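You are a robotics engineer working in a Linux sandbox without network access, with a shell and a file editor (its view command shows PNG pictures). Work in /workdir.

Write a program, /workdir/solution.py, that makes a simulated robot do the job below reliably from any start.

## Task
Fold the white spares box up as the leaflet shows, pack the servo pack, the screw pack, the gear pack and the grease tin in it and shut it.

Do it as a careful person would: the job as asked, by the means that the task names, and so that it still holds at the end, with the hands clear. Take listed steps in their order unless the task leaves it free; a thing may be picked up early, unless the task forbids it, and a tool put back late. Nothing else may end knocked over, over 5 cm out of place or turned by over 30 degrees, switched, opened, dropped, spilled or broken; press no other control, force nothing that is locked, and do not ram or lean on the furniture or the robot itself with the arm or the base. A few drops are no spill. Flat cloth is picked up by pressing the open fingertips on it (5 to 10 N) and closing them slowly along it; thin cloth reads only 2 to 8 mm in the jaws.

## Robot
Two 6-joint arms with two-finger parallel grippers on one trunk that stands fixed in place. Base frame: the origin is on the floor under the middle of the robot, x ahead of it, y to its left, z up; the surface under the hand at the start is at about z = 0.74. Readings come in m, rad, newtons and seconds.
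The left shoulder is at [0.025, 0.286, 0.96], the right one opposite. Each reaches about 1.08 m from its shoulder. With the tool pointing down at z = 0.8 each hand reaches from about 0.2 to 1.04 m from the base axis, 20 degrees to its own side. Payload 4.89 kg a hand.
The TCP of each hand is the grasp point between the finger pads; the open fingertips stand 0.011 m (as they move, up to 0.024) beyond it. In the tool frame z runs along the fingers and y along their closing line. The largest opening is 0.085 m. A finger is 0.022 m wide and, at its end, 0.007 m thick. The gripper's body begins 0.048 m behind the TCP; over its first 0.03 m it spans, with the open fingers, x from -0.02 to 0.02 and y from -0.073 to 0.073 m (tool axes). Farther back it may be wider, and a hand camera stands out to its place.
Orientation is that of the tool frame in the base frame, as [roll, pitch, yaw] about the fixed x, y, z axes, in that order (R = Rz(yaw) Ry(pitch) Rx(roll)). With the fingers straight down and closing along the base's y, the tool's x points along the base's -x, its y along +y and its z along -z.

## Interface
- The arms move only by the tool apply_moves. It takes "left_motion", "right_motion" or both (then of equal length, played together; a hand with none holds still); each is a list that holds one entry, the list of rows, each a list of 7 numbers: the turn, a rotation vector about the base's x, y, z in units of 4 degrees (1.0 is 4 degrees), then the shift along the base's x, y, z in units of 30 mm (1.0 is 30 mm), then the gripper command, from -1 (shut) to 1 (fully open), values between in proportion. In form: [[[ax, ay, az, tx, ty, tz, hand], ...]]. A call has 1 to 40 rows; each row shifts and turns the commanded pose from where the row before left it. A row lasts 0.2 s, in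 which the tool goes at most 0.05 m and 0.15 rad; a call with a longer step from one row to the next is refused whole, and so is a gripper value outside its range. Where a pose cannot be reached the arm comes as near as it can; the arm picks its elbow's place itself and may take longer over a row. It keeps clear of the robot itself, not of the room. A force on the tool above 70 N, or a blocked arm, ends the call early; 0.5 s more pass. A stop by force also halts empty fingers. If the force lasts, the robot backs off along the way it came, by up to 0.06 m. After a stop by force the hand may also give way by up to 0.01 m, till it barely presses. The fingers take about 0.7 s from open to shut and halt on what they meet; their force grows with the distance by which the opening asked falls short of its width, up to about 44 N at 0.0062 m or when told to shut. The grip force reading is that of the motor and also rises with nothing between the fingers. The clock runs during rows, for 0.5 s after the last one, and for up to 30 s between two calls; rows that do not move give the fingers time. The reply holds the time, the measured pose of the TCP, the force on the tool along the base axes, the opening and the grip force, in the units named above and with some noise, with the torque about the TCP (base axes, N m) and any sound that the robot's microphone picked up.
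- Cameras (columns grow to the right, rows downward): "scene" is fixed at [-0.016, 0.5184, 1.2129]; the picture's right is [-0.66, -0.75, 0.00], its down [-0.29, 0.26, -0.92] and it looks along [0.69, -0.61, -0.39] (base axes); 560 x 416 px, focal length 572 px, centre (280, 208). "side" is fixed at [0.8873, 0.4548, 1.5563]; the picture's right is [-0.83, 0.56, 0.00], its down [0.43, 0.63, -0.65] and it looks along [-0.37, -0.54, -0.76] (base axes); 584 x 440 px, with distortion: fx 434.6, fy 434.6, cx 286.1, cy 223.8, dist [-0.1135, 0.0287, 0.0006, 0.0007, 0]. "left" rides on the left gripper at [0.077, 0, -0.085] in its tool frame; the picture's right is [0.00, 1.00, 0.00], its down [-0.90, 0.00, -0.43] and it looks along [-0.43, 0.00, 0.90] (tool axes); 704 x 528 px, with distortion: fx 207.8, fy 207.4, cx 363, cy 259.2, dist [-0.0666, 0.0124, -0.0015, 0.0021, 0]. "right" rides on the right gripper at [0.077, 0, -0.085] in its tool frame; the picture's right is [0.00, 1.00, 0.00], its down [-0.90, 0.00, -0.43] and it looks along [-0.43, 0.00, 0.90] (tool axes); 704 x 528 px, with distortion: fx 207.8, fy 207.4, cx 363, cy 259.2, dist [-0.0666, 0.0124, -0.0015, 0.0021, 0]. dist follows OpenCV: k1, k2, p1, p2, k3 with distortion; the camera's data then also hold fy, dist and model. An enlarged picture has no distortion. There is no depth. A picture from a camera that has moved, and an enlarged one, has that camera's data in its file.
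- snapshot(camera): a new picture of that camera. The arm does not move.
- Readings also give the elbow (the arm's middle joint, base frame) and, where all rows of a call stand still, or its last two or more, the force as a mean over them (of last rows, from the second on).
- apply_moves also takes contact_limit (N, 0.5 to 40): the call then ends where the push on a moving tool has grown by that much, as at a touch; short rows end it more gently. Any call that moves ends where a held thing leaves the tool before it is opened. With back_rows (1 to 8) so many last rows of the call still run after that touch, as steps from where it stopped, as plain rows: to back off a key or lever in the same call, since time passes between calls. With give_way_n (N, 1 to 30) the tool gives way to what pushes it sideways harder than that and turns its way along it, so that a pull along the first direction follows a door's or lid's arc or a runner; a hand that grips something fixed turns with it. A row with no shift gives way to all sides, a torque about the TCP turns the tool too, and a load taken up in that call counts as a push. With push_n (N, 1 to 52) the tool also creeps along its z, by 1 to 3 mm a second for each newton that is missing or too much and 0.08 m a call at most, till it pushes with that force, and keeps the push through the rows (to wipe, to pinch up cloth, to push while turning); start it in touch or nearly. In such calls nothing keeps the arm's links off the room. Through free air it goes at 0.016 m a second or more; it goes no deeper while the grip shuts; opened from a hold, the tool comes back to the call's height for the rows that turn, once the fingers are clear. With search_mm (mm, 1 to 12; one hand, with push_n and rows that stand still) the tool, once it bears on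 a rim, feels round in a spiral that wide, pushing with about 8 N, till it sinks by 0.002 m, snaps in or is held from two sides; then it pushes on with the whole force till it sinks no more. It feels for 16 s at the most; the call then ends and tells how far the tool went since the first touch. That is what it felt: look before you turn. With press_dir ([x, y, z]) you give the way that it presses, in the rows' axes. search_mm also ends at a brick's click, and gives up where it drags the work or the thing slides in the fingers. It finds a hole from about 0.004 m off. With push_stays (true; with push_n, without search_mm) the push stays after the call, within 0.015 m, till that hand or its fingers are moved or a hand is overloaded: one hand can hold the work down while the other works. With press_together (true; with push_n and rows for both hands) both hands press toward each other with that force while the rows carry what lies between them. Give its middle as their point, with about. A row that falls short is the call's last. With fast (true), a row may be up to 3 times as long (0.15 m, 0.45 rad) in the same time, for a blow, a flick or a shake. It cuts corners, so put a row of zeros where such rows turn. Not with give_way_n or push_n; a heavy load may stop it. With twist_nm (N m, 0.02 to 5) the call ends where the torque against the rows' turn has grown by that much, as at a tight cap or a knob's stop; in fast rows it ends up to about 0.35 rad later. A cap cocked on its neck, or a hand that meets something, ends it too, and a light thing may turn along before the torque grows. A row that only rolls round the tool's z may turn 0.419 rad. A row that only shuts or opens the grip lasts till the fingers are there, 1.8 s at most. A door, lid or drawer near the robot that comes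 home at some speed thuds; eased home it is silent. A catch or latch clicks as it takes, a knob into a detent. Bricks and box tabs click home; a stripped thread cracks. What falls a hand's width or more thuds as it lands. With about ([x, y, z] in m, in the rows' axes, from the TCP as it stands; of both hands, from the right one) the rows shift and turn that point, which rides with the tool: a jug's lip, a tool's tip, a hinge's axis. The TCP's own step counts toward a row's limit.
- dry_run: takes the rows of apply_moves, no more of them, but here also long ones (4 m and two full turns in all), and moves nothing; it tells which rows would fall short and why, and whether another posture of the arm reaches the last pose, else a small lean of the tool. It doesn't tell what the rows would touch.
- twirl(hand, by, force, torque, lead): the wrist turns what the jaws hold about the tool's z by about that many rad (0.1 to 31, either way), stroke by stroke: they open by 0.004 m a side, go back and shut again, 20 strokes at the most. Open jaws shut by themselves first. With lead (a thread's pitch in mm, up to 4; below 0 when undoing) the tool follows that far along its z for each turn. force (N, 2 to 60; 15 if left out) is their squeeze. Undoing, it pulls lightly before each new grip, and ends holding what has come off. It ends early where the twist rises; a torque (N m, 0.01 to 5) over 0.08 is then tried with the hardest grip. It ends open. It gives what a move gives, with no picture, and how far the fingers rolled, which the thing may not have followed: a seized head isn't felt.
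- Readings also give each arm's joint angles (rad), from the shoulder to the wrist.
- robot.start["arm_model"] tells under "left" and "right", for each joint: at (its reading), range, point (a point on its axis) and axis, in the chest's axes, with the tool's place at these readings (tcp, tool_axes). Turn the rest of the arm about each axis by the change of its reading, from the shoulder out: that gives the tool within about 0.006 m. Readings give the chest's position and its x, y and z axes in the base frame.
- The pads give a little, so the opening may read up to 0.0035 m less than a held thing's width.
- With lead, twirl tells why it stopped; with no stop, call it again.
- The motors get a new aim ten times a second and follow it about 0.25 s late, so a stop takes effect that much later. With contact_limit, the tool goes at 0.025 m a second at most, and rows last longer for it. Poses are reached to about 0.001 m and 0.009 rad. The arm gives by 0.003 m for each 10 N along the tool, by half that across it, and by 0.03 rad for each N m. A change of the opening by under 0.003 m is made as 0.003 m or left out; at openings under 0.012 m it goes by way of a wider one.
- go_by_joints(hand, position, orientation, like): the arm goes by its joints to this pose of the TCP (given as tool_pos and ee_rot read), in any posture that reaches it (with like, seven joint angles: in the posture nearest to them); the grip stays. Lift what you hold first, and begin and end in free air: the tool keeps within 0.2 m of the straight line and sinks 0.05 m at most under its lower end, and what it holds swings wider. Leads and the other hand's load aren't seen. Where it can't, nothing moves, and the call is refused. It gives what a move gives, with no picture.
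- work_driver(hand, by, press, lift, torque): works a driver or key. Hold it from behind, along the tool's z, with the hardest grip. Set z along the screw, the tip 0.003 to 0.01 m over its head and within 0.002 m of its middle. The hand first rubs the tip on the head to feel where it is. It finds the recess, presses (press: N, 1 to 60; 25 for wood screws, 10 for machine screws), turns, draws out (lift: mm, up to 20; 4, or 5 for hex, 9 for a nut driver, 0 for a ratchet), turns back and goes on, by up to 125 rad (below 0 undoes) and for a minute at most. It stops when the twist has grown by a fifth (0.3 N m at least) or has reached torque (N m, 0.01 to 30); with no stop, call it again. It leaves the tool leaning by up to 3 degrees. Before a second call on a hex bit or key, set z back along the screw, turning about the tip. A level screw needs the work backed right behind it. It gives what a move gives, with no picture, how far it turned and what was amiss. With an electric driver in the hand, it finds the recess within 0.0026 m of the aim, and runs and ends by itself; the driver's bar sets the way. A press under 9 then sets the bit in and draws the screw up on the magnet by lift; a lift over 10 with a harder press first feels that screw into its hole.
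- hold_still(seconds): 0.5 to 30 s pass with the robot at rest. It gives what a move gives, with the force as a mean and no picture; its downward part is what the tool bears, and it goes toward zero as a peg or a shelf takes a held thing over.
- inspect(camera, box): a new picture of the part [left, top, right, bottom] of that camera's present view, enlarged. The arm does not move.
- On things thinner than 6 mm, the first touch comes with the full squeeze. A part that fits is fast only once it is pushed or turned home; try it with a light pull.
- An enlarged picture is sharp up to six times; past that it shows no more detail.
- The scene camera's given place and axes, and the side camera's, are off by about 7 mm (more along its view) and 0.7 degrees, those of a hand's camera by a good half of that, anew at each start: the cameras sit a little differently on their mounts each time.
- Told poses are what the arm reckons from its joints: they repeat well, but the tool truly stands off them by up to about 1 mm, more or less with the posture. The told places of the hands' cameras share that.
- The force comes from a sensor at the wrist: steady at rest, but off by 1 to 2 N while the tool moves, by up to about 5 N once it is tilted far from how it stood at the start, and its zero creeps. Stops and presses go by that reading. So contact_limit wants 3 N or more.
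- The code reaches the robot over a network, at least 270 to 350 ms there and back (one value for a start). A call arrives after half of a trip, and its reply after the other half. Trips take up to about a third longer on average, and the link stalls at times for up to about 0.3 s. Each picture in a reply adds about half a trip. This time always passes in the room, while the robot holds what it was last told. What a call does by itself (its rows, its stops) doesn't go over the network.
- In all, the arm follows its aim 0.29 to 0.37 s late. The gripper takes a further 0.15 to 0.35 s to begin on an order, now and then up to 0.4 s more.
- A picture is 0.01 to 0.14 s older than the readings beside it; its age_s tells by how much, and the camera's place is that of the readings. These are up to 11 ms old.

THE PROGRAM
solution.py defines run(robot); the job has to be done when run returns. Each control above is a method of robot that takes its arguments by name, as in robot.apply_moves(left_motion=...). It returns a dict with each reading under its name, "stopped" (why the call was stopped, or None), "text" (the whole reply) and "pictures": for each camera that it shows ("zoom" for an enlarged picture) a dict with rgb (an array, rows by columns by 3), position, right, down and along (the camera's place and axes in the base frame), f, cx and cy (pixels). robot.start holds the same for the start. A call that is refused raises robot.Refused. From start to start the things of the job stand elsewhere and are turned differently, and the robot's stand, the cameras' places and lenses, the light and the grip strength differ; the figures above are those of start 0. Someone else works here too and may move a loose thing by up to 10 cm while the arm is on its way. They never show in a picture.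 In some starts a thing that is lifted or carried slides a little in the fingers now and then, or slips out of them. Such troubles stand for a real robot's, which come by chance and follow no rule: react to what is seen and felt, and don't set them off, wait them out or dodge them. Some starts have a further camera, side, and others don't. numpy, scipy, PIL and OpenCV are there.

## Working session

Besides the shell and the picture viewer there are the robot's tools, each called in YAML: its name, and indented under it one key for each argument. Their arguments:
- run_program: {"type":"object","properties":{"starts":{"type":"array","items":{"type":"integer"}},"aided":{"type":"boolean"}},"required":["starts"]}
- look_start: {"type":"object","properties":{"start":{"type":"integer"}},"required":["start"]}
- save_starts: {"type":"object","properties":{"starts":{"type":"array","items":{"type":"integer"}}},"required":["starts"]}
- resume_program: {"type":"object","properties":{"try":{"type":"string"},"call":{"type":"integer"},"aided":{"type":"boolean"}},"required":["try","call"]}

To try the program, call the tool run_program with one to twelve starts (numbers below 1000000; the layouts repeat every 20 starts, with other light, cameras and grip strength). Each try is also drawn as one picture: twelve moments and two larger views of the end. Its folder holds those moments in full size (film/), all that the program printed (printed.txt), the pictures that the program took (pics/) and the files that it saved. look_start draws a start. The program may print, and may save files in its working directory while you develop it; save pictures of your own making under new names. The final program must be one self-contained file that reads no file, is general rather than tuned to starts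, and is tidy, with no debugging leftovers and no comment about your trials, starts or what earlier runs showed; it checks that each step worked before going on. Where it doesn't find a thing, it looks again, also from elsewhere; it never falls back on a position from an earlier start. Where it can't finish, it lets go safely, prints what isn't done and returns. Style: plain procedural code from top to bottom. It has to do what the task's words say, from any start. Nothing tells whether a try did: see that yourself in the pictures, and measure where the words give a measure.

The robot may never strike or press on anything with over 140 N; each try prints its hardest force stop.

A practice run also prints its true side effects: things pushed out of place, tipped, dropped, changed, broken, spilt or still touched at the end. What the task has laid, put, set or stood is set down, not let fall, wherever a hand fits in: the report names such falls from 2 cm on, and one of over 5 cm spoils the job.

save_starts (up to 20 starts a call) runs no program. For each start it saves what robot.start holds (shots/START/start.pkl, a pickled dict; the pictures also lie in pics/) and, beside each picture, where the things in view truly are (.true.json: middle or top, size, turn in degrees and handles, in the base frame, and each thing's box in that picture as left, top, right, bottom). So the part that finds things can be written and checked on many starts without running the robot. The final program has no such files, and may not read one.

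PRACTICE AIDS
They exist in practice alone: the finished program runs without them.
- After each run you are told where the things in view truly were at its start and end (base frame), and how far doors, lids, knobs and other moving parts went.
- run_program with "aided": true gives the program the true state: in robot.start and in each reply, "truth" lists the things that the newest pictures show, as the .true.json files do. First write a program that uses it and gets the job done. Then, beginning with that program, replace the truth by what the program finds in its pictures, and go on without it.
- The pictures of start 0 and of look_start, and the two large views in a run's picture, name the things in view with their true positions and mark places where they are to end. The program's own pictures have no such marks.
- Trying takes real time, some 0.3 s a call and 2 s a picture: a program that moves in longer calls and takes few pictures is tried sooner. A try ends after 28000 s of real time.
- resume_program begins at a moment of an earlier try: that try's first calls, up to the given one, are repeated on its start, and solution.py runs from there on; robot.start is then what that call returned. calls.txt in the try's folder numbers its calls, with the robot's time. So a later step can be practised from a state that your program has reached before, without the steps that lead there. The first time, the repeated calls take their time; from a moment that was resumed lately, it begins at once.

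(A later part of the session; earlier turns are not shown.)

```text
truly, parts that move: white spares box left back ear turns from 90 (shut) to 0 (open) degrees: 0 at the start, -40.6 to 152.5 on the way, 89.5 at the end; white spares box left side turns from 90 (shut) to 0 (open) degrees: -0 at the start, -0 to 151.4 on the way, 89.2 at the end; white spares box left lid wing turns from 90 (shut) to 0 (open) degrees: 0 at the start, 0 to 119.7 on the way, 88.3 at the end; white spares box left front ear turns from 90 (shut) to 0 (open) degrees: -0 at the start, -40.2 to 153.8 on the way, 89.6 at the end; white spares box back wall turns from 90 (shut) to 0 (open) degrees: -0 at the start, -0.9 to 90.5 on the way, 87.5 at the end; white spares box right front ear turns from 90 (shut) to 0 (open) degrees: -0 at the start, -42.5 to 152.5 on the way, 89.6 at the end; white spares box lid turns from 90 (shut) to 0 (open) degrees: -0 at the start, -0.1 to 92.3 on the way, 92.3 at the end; white spares box front wall turns from 90 (shut) to 0 (open) degrees: -0 at the start, -0 to 90.4 on the way, 89.4 at the end
The box is folded, packed and shut.

start 143: the program ran to its end; ended at 915 s after 329 calls; force stops 0; side effects: none; picture: runs/077_start143/film.png
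truly, at the start (base frame, m): white spares box middle [0.588, -0.056, 0.741], turned -117.0 degrees; servo pack middle [0.754, 0.147, 0.75], turned -164.0 degrees; white spares box inside top [0.59, -0.057, 0.743], turned -117.0 degrees; screw pack middle [0.535, -0.331, 0.748], turned 112.0 degrees; gear pack middle [0.563, 0.272, 0.748], turned 88.0 degrees; grease tin middle [0.564, -0.264, 0.748], turned 177.0 degrees; ring bearing middle [0.55, -0.485, 0.745], turned -90.0 degrees; white spares box right back ear middle [0.617, -0.191, 0.741], turned to 0.0 degrees (shut 90.0, open 0.0); white spares box right lid wing middle [0.698, -0.219, 0.741], turned to 0.0 degrees (shut 90.0, open 0.0); turntable middle [0.67, -0.515, 0.766], turned -90.0 degrees; white spares box right side middle [0.54, -0.152, 0.741], turned to -0.0 degrees (shut 90.0, open 0.0); white spares box left front ear middle [0.558, 0.079, 0.741], turned to -0.0 degrees (shut 90.0, open 0.0); base motor middle [0.54, -0.57, 0.755], turned -90.0 degrees; white spares box left side middle [0.636, 0.04, 0.741], turned to -0.0 degrees (shut 90.0, open 0.0); white spares box right front ear middle [0.462, -0.112, 0.741], turned to -0.0 degrees (shut 90.0, open 0.0); white spares box back wall middle [0.666, -0.095, 0.741], turned to -0.0 degrees (shut 90.0, open 0.0)
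truly, at the end (base frame, m): white spares box middle [0.524, 0.05, 0.741], turned -89.0 degrees; servo pack middle [0.499, 0.082, 0.753], turned -86.0 degrees; white spares box inside top [0.525, 0.05, 0.743], turned -89.0 degrees; screw pack middle [0.547, 0.08, 0.751], turned 91.0 degrees; gear pack middle [0.503, 0.017, 0.751], turned 91.0 degrees; grease tin middle [0.547, 0.017, 0.751], turned 178.0 degrees; white spares box left back ear middle [0.581, 0.104, 0.767], turned to 89.4 degrees (shut 90.0, open 0.0); white spares box right back ear middle [0.583, -0.002, 0.767], turned to 89.4 degrees (shut 90.0, open 0.0); white spares box right lid wing middle [0.53, -0.028, 0.774], turned to 88.1 degrees (shut 90.0, open 0.0); white spares box left lid wing middle [0.526, 0.127, 0.774], turned to 88.2 degrees (shut 90.0, open 0.0); white spares box right side middle [0.525, -0.032, 0.767], turned to 89.4 degrees (shut 90.0, open 0.0); white spares box left side middle [0.522, 0.131, 0.767], turned to 89.5 degrees (shut 90.0, open 0.0); white spares box lid middle [0.531, 0.05, 0.793], turned to 92.4 degrees (shut 90.0, open 0.0); white spares box back wall middle [0.586, 0.051, 0.767], turned to 87.5 degrees (shut 90.0, open 0.0); white spares box right front ear middle [0.466, -0.004, 0.767], turned to 89.6 degrees (shut 90.0, open 0.0); white spares box left front ear middle [0.464, 0.101, 0.767], turned to 89.6 degrees (shut 90.0, open 0.0)
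truly, parts that move: white spares box right back ear turns from 90 (shut) to 0 (open) degrees: 0 at the start, -44.1 to 153.4 on the way, 89.4 at the end; white spares box right lid wing turns from 90 (shut) to 0 (open) degrees: 0 at the start, 0 to 119.2 on the way, 88.1 at the end; white spares box right side turns from 90 (shut) to 0 (open) degrees: -0 at the start, -0 to 152.2 on the way, 89.4 at the end; white spares box left front ear turns from 90 (shut) to 0 (open) degrees: -0 at the start, -44.9 to 152.6 on the way, 89.6 at the end; white spares box left side turns from 90 (shut) to 0 (open) degrees: -0 at the start, -0 to 152.6 on the way, 89.5 at the end; white spares box right front ear turns from 90 (shut) to 0 (open) degrees: -0 at the start, -43.7 to 151.8 on the way, 89.6 at the end; white spares box back wall turns from 90 (shut) to 0 (open) degrees: -0 at the start, -0.8 to 90.5 on the way, 87.5 at the end; white spares box lid turns from 90 (shut) to 0 (open) degrees: -0 at the start, -0.1 to 92.4 on the way, 92.4 at the end
The box is folded, packed and shut.

start 144: the program ran to its end; ended at 911 s after 321 calls; force stops 0; side effects: none; picture: runs/077_start144/film.png
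truly, at the start (base frame, m): white spares box middle [0.596, 0.05, 0.741], turned -87.0 degrees; servo pack middle [0.601, 0.328, 0.75], turned -13.0 degrees; white spares box inside top [0.598, 0.05, 0.743], turned -87.0 degrees; screw pack middle [0.611, -0.168, 0.748], turned -135.0 degrees; gear pack middle [0.594, 0.233, 0.748], turned -25.0 degrees; grease tin middle [0.792, -0.189, 0.748], turned -159.0 degrees; white spares box right front ear middle [0.514, -0.06, 0.741], turned to -0.0 degrees (shut 90.0, open 0.0); white spares box right side middle [0.601, -0.057, 0.741], turned to -0.0 degrees (shut 90.0, open 0.0); white spares box right back ear middle [0.688, -0.053, 0.741], turned to 0.0 degrees (shut 90.0, open 0.0); white spares box front wall middle [0.509, 0.046, 0.741], turned to -0.0 degrees (shut 90.0, open 0.0); white spares box wall top middle [0.48, 0.045, 0.741], turned to -0.0 degrees (shut 90.0, open 0.0); white spares box inner wall middle [0.452, 0.044, 0.741], turned to -0.0 degrees (shut 90.0, open 0.0); ring bearing middle [0.55, -0.385, 0.745], turned -90.0 degrees; white spares box back wall middle [0.684, 0.054, 0.741], turned to -0.0 degrees (shut 90.0, open 0.0); white spares box left side middle [0.592, 0.157, 0.741], turned to -0.0 degrees (shut 90.0, open 0.0); white spares box right lid wing middle [0.773, -0.037, 0.741], turned to 0.0 degrees (shut 90.0, open 0.0)
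truly, at the end (base frame, m): white spares box middle [0.529, 0.049, 0.741], turned -87.0 degrees; servo pack middle [0.506, 0.08, 0.753], turned -86.0 degrees; white spares box inside top [0.531, 0.049, 0.743], turned -87.0 degrees; screw pack middle [0.552, 0.079, 0.751], turned -87.0 degrees; gear pack middle [0.51, 0.015, 0.751], turned 93.0 degrees; white spares box left back ear middle [0.585, 0.105, 0.767], turned to 89.5 degrees (shut 90.0, open 0.0); white spares box right back ear middle [0.59, -0.001, 0.767], turned to 89.4 degrees (shut 90.0, open 0.0); white spares box right lid wing middle [0.537, -0.028, 0.774], turned to 88.5 degrees (shut 90.0, open 0.0); white spares box left lid wing middle [0.529, 0.126, 0.774], turned to 88.3 degrees (shut 90.0, open 0.0); white spares box right side middle [0.533, -0.033, 0.767], turned to 89.6 degrees (shut 90.0, open 0.0); white spares box left side middle [0.525, 0.131, 0.767], turned to 89.2 degrees (shut 90.0, open 0.0); white spares box lid middle [0.536, 0.049, 0.793], turned to 92.3 degrees (shut 90.0, open 0.0); white spares box back wall middle [0.592, 0.052, 0.767], turned to 87.5 degrees (shut 90.0, open 0.0); white spares box right front ear middle [0.473, -0.006, 0.767], turned to 89.6 degrees (shut 90.0, open 0.0); white spares box left front ear middle [0.468, 0.098, 0.767], turned to 89.6 degrees (shut 90.0, open 0.0); white spares box wall top middle [0.47, 0.046, 0.793], turned to 87.1 degrees (shut 90.0, open 0.0)
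truly, parts that move: white spares box right front ear turns from 90 (shut) to 0 (open) degrees: -0 at the start, -42.2 to 154.3 on the way, 89.6 at the end; white spares box right side turns from 90 (shut) to 0 (open) degrees: -0 at the start, -0 to 151.9 on the way, 89.6 at the end; white spares box right back ear turns from 90 (shut) to 0 (open) degrees: 0 at the start, -42.6 to 153 on the way, 89.4 at the end; white spares box front wall turns from 90 (shut) to 0 (open) degrees: -0 at the start, -0 to 90.5 on the way, 89.4 at the end; white spares box wall top turns from 90 (shut) to 0 (open) degrees: -0 at the start, -0.3 to 87.4 on the way, 87.1 at the end; white spares box inner wall turns from 90 (shut) to 0 (open) degrees: -0 at the start, -0.8 to 109.4 on the way, 92.1 at the end; white spares box back wall turns from 90 (shut) to 0 (open) degrees: -0 at the start, -0.5 to 90.5 on the way, 87.5 at the end; white spares box left side turns from 90 (shut) to 0 (open) degrees: -0 at the start, -0 to 151.7 on the way, 89.2 at the end
The box is folded, packed and shut.

start 145: the program ran to its end; ended at 894 s after 321 calls; force stops 0; side effects: none; picture: runs/077_start145/film.png
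truly, at the start (base frame, m): white spares box middle [0.66, 0.072, 0.741], turned -72.0 degrees; servo pack middle [0.683, 0.345, 0.75], turned 20.0 degrees; white spares box inside top [0.662, 0.072, 0.743], turned -72.0 degrees; screw pack middle [0.572, -0.14, 0.748], turned -67.0 degrees; gear pack middle [0.51, 0.227, 0.748], turned 13.0 degrees; grease tin middle [0.744, -0.197, 0.748], turned -71.0 degrees; white spares box left side middle [0.626, 0.173, 0.741], turned to -0.0 degrees (shut 90.0, open 0.0); white spares box left back ear middle [0.709, 0.2, 0.741], turned to 0.0 degrees (shut 90.0, open 0.0); white spares box left front ear middle [0.543, 0.146, 0.741], turned to -0.0 degrees (shut 90.0, open 0.0); white spares box left lid wing middle [0.793, 0.217, 0.741], turned to 0.0 degrees (shut 90.0, open 0.0); white spares box right front ear middle [0.611, -0.058, 0.741], turned to -0.0 degrees (shut 90.0, open 0.0); white spares box back wall middle [0.743, 0.099, 0.741], turned to -0.0 degrees (shut 90.0, open 0.0); ring bearing middle [0.6, -0.385, 0.745], turned -90.0 degrees; white spares box front wall middle [0.577, 0.044, 0.741], turned to -0.0 degrees (shut 90.0, open 0.0); white spares box right side middle [0.694, -0.03, 0.741], turned to -0.0 degrees (shut 90.0, open 0.0); white spares box wall top middle [0.55, 0.035, 0.741], turned to -0.0 degrees (shut 90.0, open 0.0)
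truly, at the end (base frame, m): white spares box middle [0.542, 0.045, 0.741], turned -88.0 degrees; servo pack middle [0.519, 0.076, 0.753], turned -86.0 degrees; white spares box inside top [0.543, 0.045, 0.743], turned -88.0 degrees; screw pack middle [0.564, 0.076, 0.751], turned -88.0 degrees; gear pack middle [0.522, 0.012, 0.751], turned 92.0 degrees; grease tin middle [0.565, 0.013, 0.751], turned -69.0 degrees; white spares box left back ear middle [0.598, 0.1, 0.767], turned to 89.4 degrees (shut 90.0, open 0.0); white spares box right back ear middle [0.602, -0.006, 0.767], turned to 89.4 degrees (shut 90.0, open 0.0); white spares box right lid wing middle [0.549, -0.033, 0.774], turned to 88.3 degrees (shut 90.0, open 0.0); white spares box left lid wing middle [0.543, 0.122, 0.774], turned to 88.5 degrees (shut 90.0, open 0.0); white spares box right side middle [0.545, -0.037, 0.767], turned to 89.2 degrees (shut 90.0, open 0.0); white spares box left side middle [0.538, 0.126, 0.767], turned to 89.3 degrees (shut 90.0, open 0.0); white spares box lid middle [0.549, 0.045, 0.793], turned to 92.0 degrees (shut 90.0, open 0.0); white spares box back wall middle [0.604, 0.047, 0.767], turned to 87.5 degrees (shut 90.0, open 0.0); white spares box right front ear middle [0.485, -0.01, 0.767], turned to 89.6 degrees (shut 90.0, open 0.0); white spares box left front ear middle [0.481, 0.095, 0.767], turned to 89.6 degrees (shut 90.0, open 0.0)
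truly, parts that move: white spares box left side turns from 90 (shut) to 0 (open) degrees: -0 at the start, -0 to 152.8 on the way, 89.3 at the end; white spares box left back ear turns from 90 (shut) to 0 (open) degrees: 0 at the start, -46.4 to 152.6 on the way, 89.4 at the end; white spares box left front ear turns from 90 (shut) to 0 (open) degrees: -0 at the start, -46 to 152.9 on the way, 89.6 at the end; white spares box left lid wing turns from 90 (shut) to 0 (open) degrees: 0 at the start, 0 to 120.5 on the way, 88.5 at the end; white spares box right front ear turns from 90 (shut) to 0 (open) degrees: -0 at the start, -38.2 to 152.3 on the way, 89.6 at the end; white spares box back wall turns from 90 (shut) to 0 (open) degrees: -0 at the start, -0.9 to 90.5 on the way, 87.5 at the end; white spares box front wall turns from 90 (shut) to 0 (open) degrees: -0 at the start, -0 to 90.5 on the way, 89.4 at the end; white spares box right side turns from 90 (shut) to 0 (open) degrees: -0 at the start, -0 to 150.9 on the way, 89.2 at the end
The box is folded, packed and shut.

start 146: the program ran to its end; ended at 887 s after 316 calls; force stops 0; side effects: none; picture: runs/077_start146/film.png
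truly, at the start (base frame, m): white spares box middle [0.518, 0.015, 0.741], turned -84.0 degrees; servo pack middle [0.478, 0.298, 0.75], turned -94.0 degrees; white spares box inside top [0.52, 0.015, 0.743], turned -84.0 degrees; screw pack middle [0.461, -0.191, 0.748], turned -69.0 degrees; gear pack middle [0.757, 0.278, 0.748], turned 91.0 degrees; grease tin middle [0.619, -0.185, 0.748], turned -33.0 degrees; turntable middle [0.62, -0.465, 0.766], turned -90.0 degrees; white spares box right lid wing middle [0.7, -0.061, 0.741], turned to 0.0 degrees (shut 90.0, open 0.0); white spares box right back ear middle [0.616, -0.082, 0.741], turned to 0.0 degrees (shut 90.0, open 0.0); white spares box right side middle [0.53, -0.091, 0.741], turned to -0.0 degrees (shut 90.0, open 0.0); large servo middle [0.675, -0.555, 0.76], turned -90.0 degrees; box leaflet middle [0.914, -0.01, 0.883], turned -91.0 degrees; ring bearing middle [0.5, -0.435, 0.745], turned -90.0 degrees; white spares box lid middle [0.686, 0.034, 0.741], turned to -0.0 degrees (shut 90.0, open 0.0); white spares box lid flap middle [0.763, 0.042, 0.741], turned to 0.0 degrees (shut 90.0, open 0.0); white spares box back wall middle [0.605, 0.025, 0.741], turned to -0.0 degrees (shut 90.0, open 0.0)
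truly, at the end (base frame, m): white spares box middle [0.527, 0.04, 0.741], turned -90.0 degrees; servo pack middle [0.504, 0.072, 0.753], turned -89.0 degrees; white spares box inside top [0.528, 0.04, 0.743], turned -90.0 degrees; screw pack middle [0.551, 0.068, 0.751], turned -91.0 degrees; gear pack middle [0.505, 0.007, 0.751], turned 90.0 degrees; grease tin middle [0.547, 0.006, 0.751], turned -34.0 degrees; white spares box right back ear middle [0.585, -0.014, 0.767], turned to 89.4 degrees (shut 90.0, open 0.0); white spares box left back ear middle [0.585, 0.092, 0.767], turned to 89.4 degrees (shut 90.0, open 0.0); white spares box right lid wing middle [0.53, -0.038, 0.774], turned to 88.2 degrees (shut 90.0, open 0.0); white spares box left lid wing middle [0.531, 0.117, 0.774], turned to 87.9 degrees (shut 90.0, open 0.0); white spares box right side middle [0.526, -0.042, 0.767], turned to 89.3 degrees (shut 90.0, open 0.0); white spares box left side middle [0.527, 0.121, 0.767], turned to 89.6 degrees (shut 90.0, open 0.0); white spares box lid middle [0.534, 0.04, 0.793], turned to 92.1 degrees (shut 90.0, open 0.0); white spares box back wall middle [0.589, 0.039, 0.767], turned to 87.5 degrees (shut 90.0, open 0.0); white spares box right front ear middle [0.468, -0.013, 0.767], turned to 89.6 degrees (shut 90.0, open 0.0); white spares box left front ear middle [0.468, 0.092, 0.767], turned to 89.6 degrees (shut 90.0, open 0.0)
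truly, parts that move: white spares box right lid wing turns from 90 (shut) to 0 (open) degrees: 0 at the start, 0 to 118.4 on the way, 88.2 at the end; white spares box right back ear turns from 90 (shut) to 0 (open) degrees: 0 at the start, -40.7 to 152 on the way, 89.4 at the end; white spares box right side turns from 90 (shut) to 0 (open) degrees: -0 at the start, -0 to 151.4 on the way, 89.3 at the end; white spares box lid turns from 90 (shut) to 0 (open) degrees: -0 at the start, -0.1 to 92.1 on the way, 92.1 at the end; white spares box lid flap turns from 90 (shut) to 0 (open) degrees: 0 at the start, 0 to 103.2 on the way, 87.6 at the end; white spares box back wall turns from 90 (shut) to 0 (open) degrees: -0 at the start, -1.1 to 90.5 on the way, 87.5 at the end; white spares box left back ear turns from 90 (shut) to 0 (open) degrees: 0 at the start, -42.9 to 151.5 on the way, 89.4 at the end; white spares box left side turns from 90 (shut) to 0 (open) degrees: -0 at the start, -0 to 151.9 on the way, 89.6 at the end
Trouble: the screw pack has slipped from the fingers.
The box is folded, packed and shut.

start 147: the program ran to its end; ended at 891 s after 322 calls; force stops 0; side effects: none; picture: runs/077_start147/film.png
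truly, at the start (base frame, m): white spares box middle [0.566, -0.079, 0.741], turned -111.0 degrees; servo pack middle [0.617, 0.159, 0.75], turned 99.0 degrees; white spares box inside top [0.567, -0.08, 0.743], turned -111.0 degrees; screw pack middle [0.497, -0.27, 0.748], turned 113.0 degrees; gear pack middle [0.517, 0.126, 0.748], turned -24.0 degrees; grease tin middle [0.595, -0.278, 0.748], turned 96.0 degrees; white spares box left front ear middle [0.523, 0.052, 0.741], turned to -0.0 degrees (shut 90.0, open 0.0); white spares box right back ear middle [0.607, -0.211, 0.741], turned to 0.0 degrees (shut 90.0, open 0.0); white spares box left side middle [0.605, 0.02, 0.741], turned to -0.0 degrees (shut 90.0, open 0.0); white spares box right lid wing middle [0.691, -0.231, 0.741], turned to 0.0 degrees (shut 90.0, open 0.0); white spares box right side middle [0.526, -0.179, 0.741], turned to -0.0 degrees (shut 90.0, open 0.0); white spares box wall top middle [0.457, -0.037, 0.741], turned to -0.0 degrees (shut 90.0, open 0.0); white spares box front wall middle [0.484, -0.047, 0.741], turned to -0.0 degrees (shut 90.0, open 0.0); white spares box back wall middle [0.647, -0.111, 0.741], turned to -0.0 degrees (shut 90.0, open 0.0); white spares box inner wall middle [0.431, -0.026, 0.741], turned to -0.0 degrees (shut 90.0, open 0.0); white spares box left back ear middle [0.685, -0.011, 0.741], turned to 0.0 degrees (shut 90.0, open 0.0)
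truly, at the end (base frame, m): white spares box middle [0.521, 0.042, 0.741], turned -89.0 degrees; servo pack middle [0.499, 0.073, 0.753], turned 91.0 degrees; white spares box inside top [0.523, 0.042, 0.743], turned -89.0 degrees; screw pack middle [0.544, 0.072, 0.751], turned 91.0 degrees; gear pack middle [0.5, 0.007, 0.751], turned -90.0 degrees; grease tin middle [0.543, 0.01, 0.751], turned 98.0 degrees; white spares box left back ear middle [0.579, 0.096, 0.767], turned to 89.4 degrees (shut 90.0, open 0.0); white spares box right back ear middle [0.58, -0.01, 0.767], turned to 89.4 degrees (shut 90.0, open 0.0); white spares box left lid wing middle [0.524, 0.12, 0.774], turned to 87.9 degrees (shut 90.0, open 0.0); white spares box right lid wing middle [0.526, -0.035, 0.774], turned to 88.1 degrees (shut 90.0, open 0.0); white spares box left side middle [0.52, 0.124, 0.767], turned to 89.6 degrees (shut 90.0, open 0.0); white spares box right side middle [0.522, -0.039, 0.767], turned to 89.6 degrees (shut 90.0, open 0.0); white spares box lid middle [0.528, 0.042, 0.792], turned to 92.5 degrees (shut 90.0, open 0.0); white spares box back wall middle [0.584, 0.043, 0.767], turned to 87.5 degrees (shut 90.0, open 0.0); white spares box right front ear middle [0.463, -0.011, 0.767], turned to 89.6 degrees (shut 90.0, open 0.0); white spares box left front ear middle [0.462, 0.094, 0.767], turned to 89.6 degrees (shut 90.0, open 0.0)
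truly, parts that move: white spares box left front ear turns from 90 (shut) to 0 (open) degrees: -0 at the start, -41.3 to 151.9 on the way, 89.6 at the end; white spares box right back ear turns from 90 (shut) to 0 (open) degrees: 0 at the start, -47.6 to 153.3 on the way, 89.4 at the end; white spares box left side turns from 90 (shut) to 0 (open) degrees: -0 at the start, -0 to 151.6 on the way, 89.6 at the end; white spares box right lid wing turns from 90 (shut) to 0 (open) degrees: 0 at the start, 0 to 118.9 on the way, 88.1 at the end; white spares box right side turns from 90 (shut) to 0 (open) degrees: -0 at the start, -0 to 153.2 on the way, 89.6 at the end; white spares box wall top turns from 90 (shut) to 0 (open) degrees: -0 at the start, -0 to 93.6 on the way, 93.2 at the end; white spares box front wall turns from 90 (shut) to 0 (open) degrees: -0 at the start, -0.1 to 90.4 on the way, 89.5 at the end; white spares box back wall turns from 90 (shut) to 0 (open) degrees: -0 at the start, -0.9 to 90.5 on the way, 87.5 at the end
The box is folded, packed and shut.

start 148: the program ran to its end; ended at 1098 s after 437 calls; force stops 0; side effects: none; picture: runs/077_start148/film.png
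truly, at the start (base frame, m): white spares box middle [0.578, 0.034, 0.741], turned -57.0 degrees; servo pack middle [0.532, 0.259, 0.75], turned -170.0 degrees; white spares box inside top [0.579, 0.034, 0.743], turned -57.0 degrees; screw pack middle [0.502, -0.236, 0.748], turned -50.0 degrees; gear pack middle [0.701, 0.315, 0.748], turned 55.0 degrees; grease tin middle [0.418, -0.159, 0.748], turned -2.0 degrees; white spares box right front ear middle [0.562, -0.104, 0.741], turned to -0.0 degrees (shut 90.0, open 0.0); turntable middle [0.62, -0.415, 0.766], turned -90.0 degrees; ring bearing middle [0.5, -0.385, 0.745], turned -90.0 degrees; white spares box right side middle [0.636, -0.057, 0.741], turned to -0.0 degrees (shut 90.0, open 0.0); white spares box inner wall middle [0.456, -0.045, 0.741], turned to -0.0 degrees (shut 90.0, open 0.0); white spares box wall top middle [0.48, -0.029, 0.741], turned to -0.0 degrees (shut 90.0, open 0.0); white spares box front wall middle [0.504, -0.014, 0.741], turned to -0.0 degrees (shut 90.0, open 0.0); white spares box left back ear middle [0.592, 0.17, 0.741], turned to 0.0 degrees (shut 90.0, open 0.0); base motor middle [0.49, -0.47, 0.755], turned -90.0 degrees; white spares box right back ear middle [0.708, -0.009, 0.741], turned to 0.0 degrees (shut 90.0, open 0.0)
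truly, at the end (base frame, m): white spares box middle [0.524, 0.044, 0.741], turned -89.0 degrees; servo pack middle [0.501, 0.075, 0.753], turned -87.0 degrees; white spares box inside top [0.526, 0.044, 0.743], turned -89.0 degrees; screw pack middle [0.546, 0.075, 0.751], turned -89.0 degrees; gear pack middle [0.504, 0.01, 0.751], turned -89.0 degrees; grease tin middle [0.547, 0.01, 0.751], turned -1.0 degrees; white spares box right back ear middle [0.584, -0.008, 0.767], turned to 89.4 degrees (shut 90.0, open 0.0); white spares box left back ear middle [0.581, 0.099, 0.767], turned to 89.4 degrees (shut 90.0, open 0.0); white spares box right lid wing middle [0.53, -0.033, 0.775], turned to 88.3 degrees (shut 90.0, open 0.0); white spares box left lid wing middle [0.526, 0.122, 0.775], turned to 88.3 degrees (shut 90.0, open 0.0); white spares box right side middle [0.526, -0.038, 0.767], turned to 89.2 degrees (shut 90.0, open 0.0); white spares box left side middle [0.522, 0.126, 0.767], turned to 89.2 degrees (shut 90.0, open 0.0); white spares box lid middle [0.531, 0.044, 0.794], turned to 91.5 degrees (shut 90.0, open 0.0); white spares box back wall middle [0.587, 0.046, 0.767], turned to 87.4 degrees (shut 90.0, open 0.0); white spares box right front ear middle [0.467, -0.01, 0.767], turned to 89.6 degrees (shut 90.0, open 0.0); white spares box left front ear middle [0.464, 0.095, 0.767], turned to 89.6 degrees (shut 90.0, open 0.0)
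truly, parts that move: white spares box right front ear turns from 90 (shut) to 0 (open) degrees: -0 at the start, -38.9 to 151.7 on the way, 89.6 at the end; white spares box right side turns from 90 (shut) to 0 (open) degrees: -0 at the start, -0 to 151 on the way, 89.2 at the end; white spares box inner wall turns from 90 (shut) to 0 (open) degrees: -0 at the start, -0 to 110.1 on the way, 91.1 at the end; white spares box wall top turns from 90 (shut) to 0 (open) degrees: -0 at the start, -0 to 89.4 on the way, 88 at the end; white spares box front wall turns from 90 (shut) to 0 (open) degrees: -0 at the start, -0 to 90.5 on the way, 89.4 at the end; white spares box left back ear turns from 90 (shut) to 0 (open) degrees: 0 at the start, -43.5 to 153.2 on the way, 89.4 at the end; white spares box right back ear turns from 90 (shut) to 0 (open) degrees: 0 at the start, -39.3 to 153.5 on the way, 89.4 at the end; white spares box left side turns from 90 (shut) to 0 (open) degrees: -0 at the start, -0 to 152.1 on the way, 89.2 at the end
Trouble: the servo pack has slipped from the fingers.
The box is folded, packed and shut.

start 149: the program ran to its end; ended at 1040 s after 416 calls; force stops 0; side effects: none; picture: runs/077_start149/film.png
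truly, at the start (base frame, m): white spares box middle [0.561, -0.042, 0.741], turned -76.0 degrees; servo pack middle [0.404, 0.194, 0.75], turned 105.0 degrees; white spares box inside top [0.562, -0.042, 0.743], turned -76.0 degrees; screw pack middle [0.419, -0.263, 0.748], turned -115.0 degrees; gear pack middle [0.562, 0.16, 0.748], turned -43.0 degrees; grease tin middle [0.413, -0.344, 0.748], turned 119.0 degrees; ring bearing middle [0.5, -0.485, 0.745], turned -90.0 degrees; turntable middle [0.62, -0.515, 0.766], turned -90.0 degrees; white spares box left back ear middle [0.619, 0.082, 0.741], turned to 0.0 degrees (shut 90.0, open 0.0); white spares box left lid wing middle [0.705, 0.092, 0.741], turned to 0.0 degrees (shut 90.0, open 0.0); base motor middle [0.49, -0.57, 0.755], turned -90.0 degrees; white spares box left side middle [0.535, 0.062, 0.741], turned to -0.0 degrees (shut 90.0, open 0.0); large servo middle [0.675, -0.605, 0.76], turned -90.0 degrees; white spares box right front ear middle [0.502, -0.167, 0.741], turned to -0.0 degrees (shut 90.0, open 0.0); white spares box back wall middle [0.645, -0.021, 0.741], turned to -0.0 degrees (shut 90.0, open 0.0); white spares box lid middle [0.725, -0.002, 0.741], turned to -0.0 degrees (shut 90.0, open 0.0)
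truly, at the end (base frame, m): white spares box middle [0.522, 0.046, 0.741], turned -90.0 degrees; servo pack middle [0.501, 0.076, 0.753], turned 90.0 degrees; white spares box inside top [0.524, 0.046, 0.743], turned -90.0 degrees; screw pack middle [0.548, 0.075, 0.751], turned -90.0 degrees; gear pack middle [0.502, 0.012, 0.751], turned -90.0 degrees; grease tin middle [0.544, 0.013, 0.751], turned 120.0 degrees; white spares box right back ear middle [0.581, -0.007, 0.767], turned to 89.4 degrees (shut 90.0, open 0.0); white spares box left back ear middle [0.581, 0.099, 0.767], turned to 89.4 degrees (shut 90.0, open 0.0); white spares box right lid wing middle [0.527, -0.032, 0.774], turned to 88.2 degrees (shut 90.0, open 0.0); white spares box left lid wing middle [0.527, 0.123, 0.774], turned to 88.7 degrees (shut 90.0, open 0.0); white spares box right side middle [0.522, -0.036, 0.767], turned to 89.2 degrees (shut 90.0, open 0.0); white spares box left side middle [0.522, 0.128, 0.767], turned to 89.4 degrees (shut 90.0, open 0.0); white spares box lid middle [0.53, 0.046, 0.793], turned to 92.1 degrees (shut 90.0, open 0.0); white spares box back wall middle [0.585, 0.046, 0.767], turned to 87.5 degrees (shut 90.0, open 0.0); white spares box right front ear middle [0.464, -0.007, 0.767], turned to 89.6 degrees (shut 90.0, open 0.0); white spares box left front ear middle [0.464, 0.098, 0.767], turned to 89.6 degrees (shut 90.0, open 0.0)
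truly, parts that move: white spares box left back ear turns from 90 (shut) to 0 (open) degrees: 0 at the start, -40.8 to 150.4 on the way, 89.4 at the end; white spares box left lid wing turns from 90 (shut) to 0 (open) degrees: 0 at the start, 0 to 121.7 on the way, 88.7 at the end; white spares box left side turns from 90 (shut) to 0 (open) degrees: -0 at the start, -0 to 151.4 on the way, 89.4 at the end; white spares box right front ear turns from 90 (shut) to 0 (open) degrees: -0 at the start, -46.5 to 153 on the way, 89.6 at the end; white spares box back wall turns from 90 (shut) to 0 (open) degrees: -0 at the start, -1.3 to 90.5 on the way, 87.5 at the end; white spares box lid turns from 90 (shut) to 0 (open) degrees: -0 at the start, -0.1 to 92.1 on the way, 92.1 at the end; white spares box right side turns from 90 (shut) to 0 (open) degrees: -0 at the start, -0 to 153 on the way, 89.2 at the end; white spares box right back ear turns from 90 (shut) to 0 (open) degrees: 0 at the start, -46.8 to 153.1 on the way, 89.4 at the end
The box is folded, packed and shut.
```

```bash
cd /workdir && cmp solution.py final_v2.py && echo same && ls runs | tail -15 && ls runs/077_start144 runs/077_start144/pics | head -150 && cat runs/077_start144/printed.txt
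```

```text
same
072_start136
073_start136
074_start136
075_start40
076_start40
077_start140
077_start141
077_start142
077_start143
077_start144
077_start145
077_start146
077_start147
077_start148
077_start149
runs/077_start144:
calls.txt
film
film.png
pics
printed.txt
solution.py

runs/077_start144/pics:
000_left.json
000_left.png
000_right.json
000_right.png
000_scene.json
000_scene.png
000_side.json
000_side.png
002_left.json
002_left.png
003_right.json
003_right.png
004_scene.json
004_scene.png
007_left.json
007_left.png
008_right.json
008_right.png
011_left.json
011_left.png
012_right.json
012_right.png
015_left.json
015_left.png
016_right.json
016_right.png
020_left.json
020_left.png
027_left.json
027_left.png
030_left.json
030_left.png
039_left.json
039_left.png
041_left.json
041_left.png
042_right.json
042_right.png
045_left.json
045_left.png
061_left.json
061_left.png
062_right.json
062_right.png
073_left.json
073_left.png
074_right.json
074_right.png
075_left.json
075_left.png
076_right.json
076_right.png
078_left.json
078_left.png
080_right.json
080_right.png
082_left.json
082_left.png
083_right.json
083_right.png
087_right.json
087_right.png
101_left.json
101_left.png
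102_right.json
102_right.png
110_left.json
110_left.png
111_right.json
111_right.png
114_right.json
114_right.png
129_left.json
129_left.png
130_right.json
130_right.png
132_left.json
132_left.png
147_left.json
147_left.png
148_right.json
148_right.png
154_left.json
154_left.png
155_right.json
155_right.png
157_right.json
157_right.png
200_left.json
200_left.png
201_right.json
201_right.png
220_left.json
220_left.png
221_right.json
221_right.png
230_left.json
230_left.png
231_right.json
231_right.png
233_right.json
233_right.png
246_left.json
246_left.png
247_right.json
247_right.png
250_left.json
250_left.png
263_left.json
263_left.png
264_right.json
264_right.png
266_right.json
266_right.png
278_left.json
278_left.png
279_right.json
279_right.png
288_left.json
288_left.png
289_right.json
289_right.png
292_left.json
292_left.png
299_left.json
299_left.png
302_left.json
302_left.png
303_right.json
303_right.png
306_right.json
306_right.png
313_right.json
313_right.png
315_left.json
315_left.png
316_right.json
316_right.png
319_left.json
319_left.png
327_left.json
The box is folded, packed and shut.
```

```bash
cd /workdir && ls runs/077_start144/pics | grep png | tail -40; ls runs/077_start144/film; cat src/h_run.py
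```

```text
155_right.png
157_right.png
200_left.png
201_right.png
220_left.png
221_right.png
230_left.png
231_right.png
233_right.png
246_left.png
247_right.png
250_left.png
263_left.png
264_right.png
266_right.png
278_left.png
279_right.png
288_left.png
289_right.png
292_left.png
299_left.png
302_left.png
303_right.png
306_right.png
313_right.png
315_left.png
316_right.png
319_left.png
327_left.png
329_left.png
330_right.png
333_right.png
341_right.png
343_left.png
344_right.png
346_left.png
347_right.png
353_left.png
369_left.png
370_right.png
00_0s.png
01_29s.png
02_73s.png
03_105s.png
04_151s.png
05_200s.png
06_296s.png
07_366s.png
08_515s.png
09_637s.png
10_831s.png
11_911s.png


# ---------------------------------------------------------------- the job

def let_go():
    """Set down what is carried, open the jaws a little and lift both hands clear."""
    settle(*HANDS)
    hand, S["carrying"], S["bearing"] = S["carrying"], None, {}
    if hand:
        move({hand: raised(S["aim"][hand], 25 - S["aim"][hand][0][2])}, step=5, contact_limit=8)
    move({hand: [asking(S["aim"][hand], min(85, opening(hand) + 10))] * 3 for hand in HANDS})
    lifts = {hand: max(0.0, S["clear"] + 35 - S["aim"][hand][0][2]) for hand in HANDS}
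    play(steps_through({hand: [raised(S["aim"][hand], lifts[hand])] for hand in HANDS}, 15))


def carefully(step, *arguments):
    """Do a step; if it is upset, lift the hands, look again and begin it anew."""
    if dbg_stage(step, *arguments): return  #D
    S["unmoved"] = False
    for _ in range(4):
        try:
            return step(*arguments)
        except Upset as trouble:
            print("Trouble: %s." % trouble)
            before = S["box"]
            let_go()
            look_again()
            S["unmoved"] = abs(S["box"] - before).max() < 3
    raise Failed("a step was upset again and again")


def run(robot):
    S.update(robot=robot, reading=robot.start, box=np.zeros(3), folds=dict.fromkeys(PANELS, 0.0), things={}, bearing={},
             mounts={camera: np.zeros(7) for camera in HANDS + ("scene",)}, clicks=0, carrying=None, clear=115.0)
    if "left_tool_pos" not in robot.start: S["reading"] = robot.hold_still(seconds=0.5)  #D
    S["aim"] = {hand: (*measured(hand), opening(hand)) for hand in HANDS}
    to_do = ["fold the box", *("pack the " + name for name in THINGS), "shut the lid"]
    try:
        dbg_resume()  #D
        survey()
        carefully(raise_first_side)
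        carefully(slide_blank)
        carefully(raise_second_side)
        carefully(set_sides)
        for s in (1, -1):
            carefully(fold_ears, s)
        carefully(square_sides)
        carefully(fold_front)
        carefully(secure_roll)
        carefully(fold_back_wall)
        for s in (1, -1):
            carefully(fold_wing, s)
        carefully(fold_flap)
        carefully(tip_box, False)
        to_do.pop(0)
        for name in THINGS:
            carefully(pack, name)
            to_do.pop(0)
        carefully(shut_lid)
        dbg_state("end")  #D
        print("The box is folded, packed and shut.")
    except (Failed, robot.Refused) as trouble:
        print("Not done: %s (%s)." % (", ".join(to_do), trouble))
        dbg_state("failed")  #D
        try:
            let_go()
        except (Failed, robot.Refused) as trouble:
            print("The hands could not be lifted clear: %s." % trouble)
```

View /workdir/runs/077_start144/film.png

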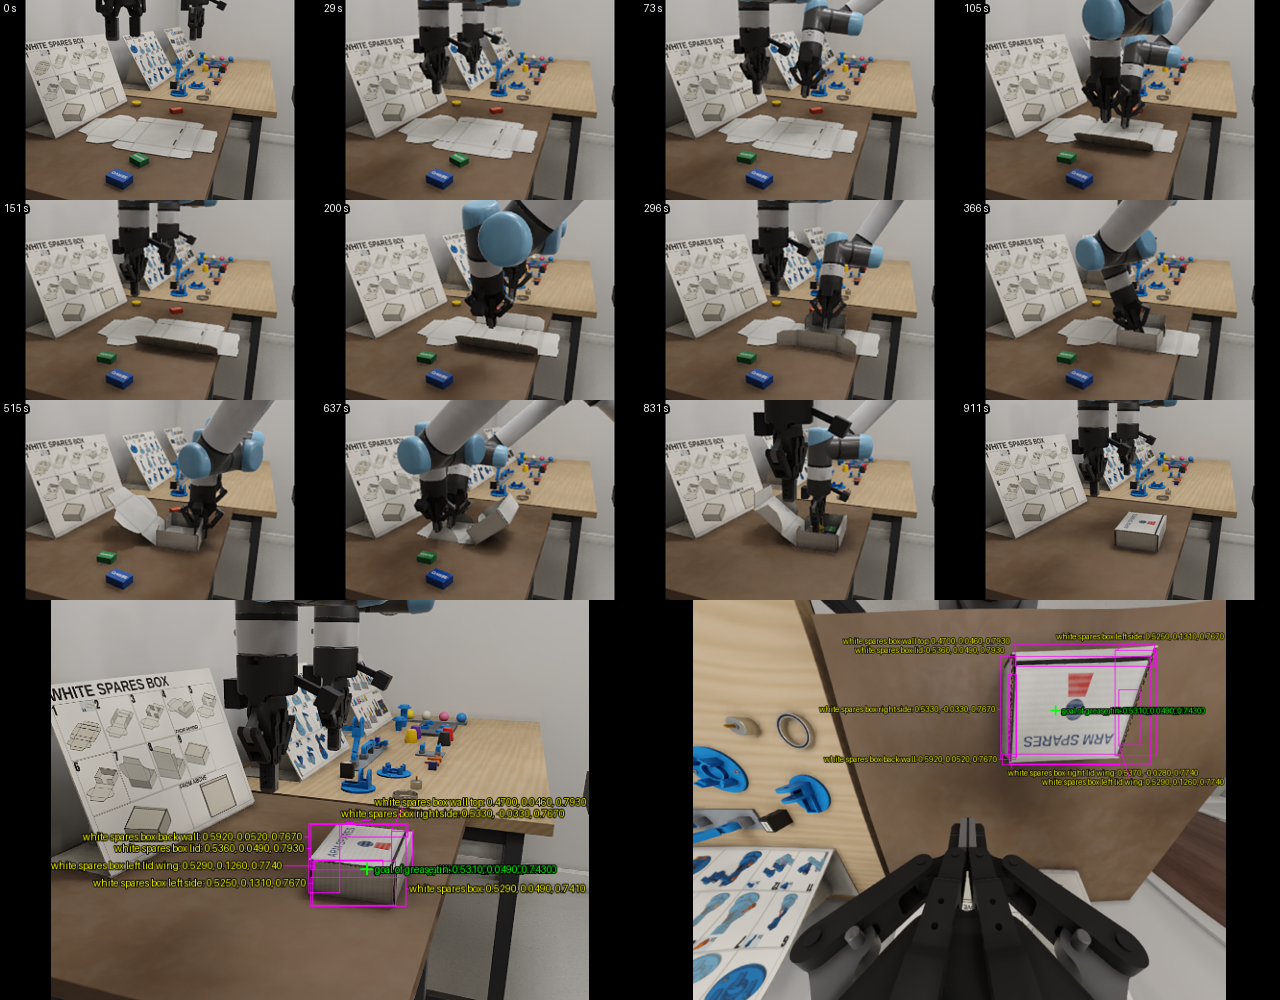

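```bash
cd /workdir && python3 -c "
from PIL import Image
p='runs/077_start144/pics/'
n=['343_left','344_right','346_left','347_right']
m=Image.new('RGB',(1408,1056))
for i,k in enumerate(n): m.paste(Image.open(p+k+'.png').convert('RGB'),((i%2)*704,(i//2)*528))
m.save('m.png')"
```

```text
(no output)
```

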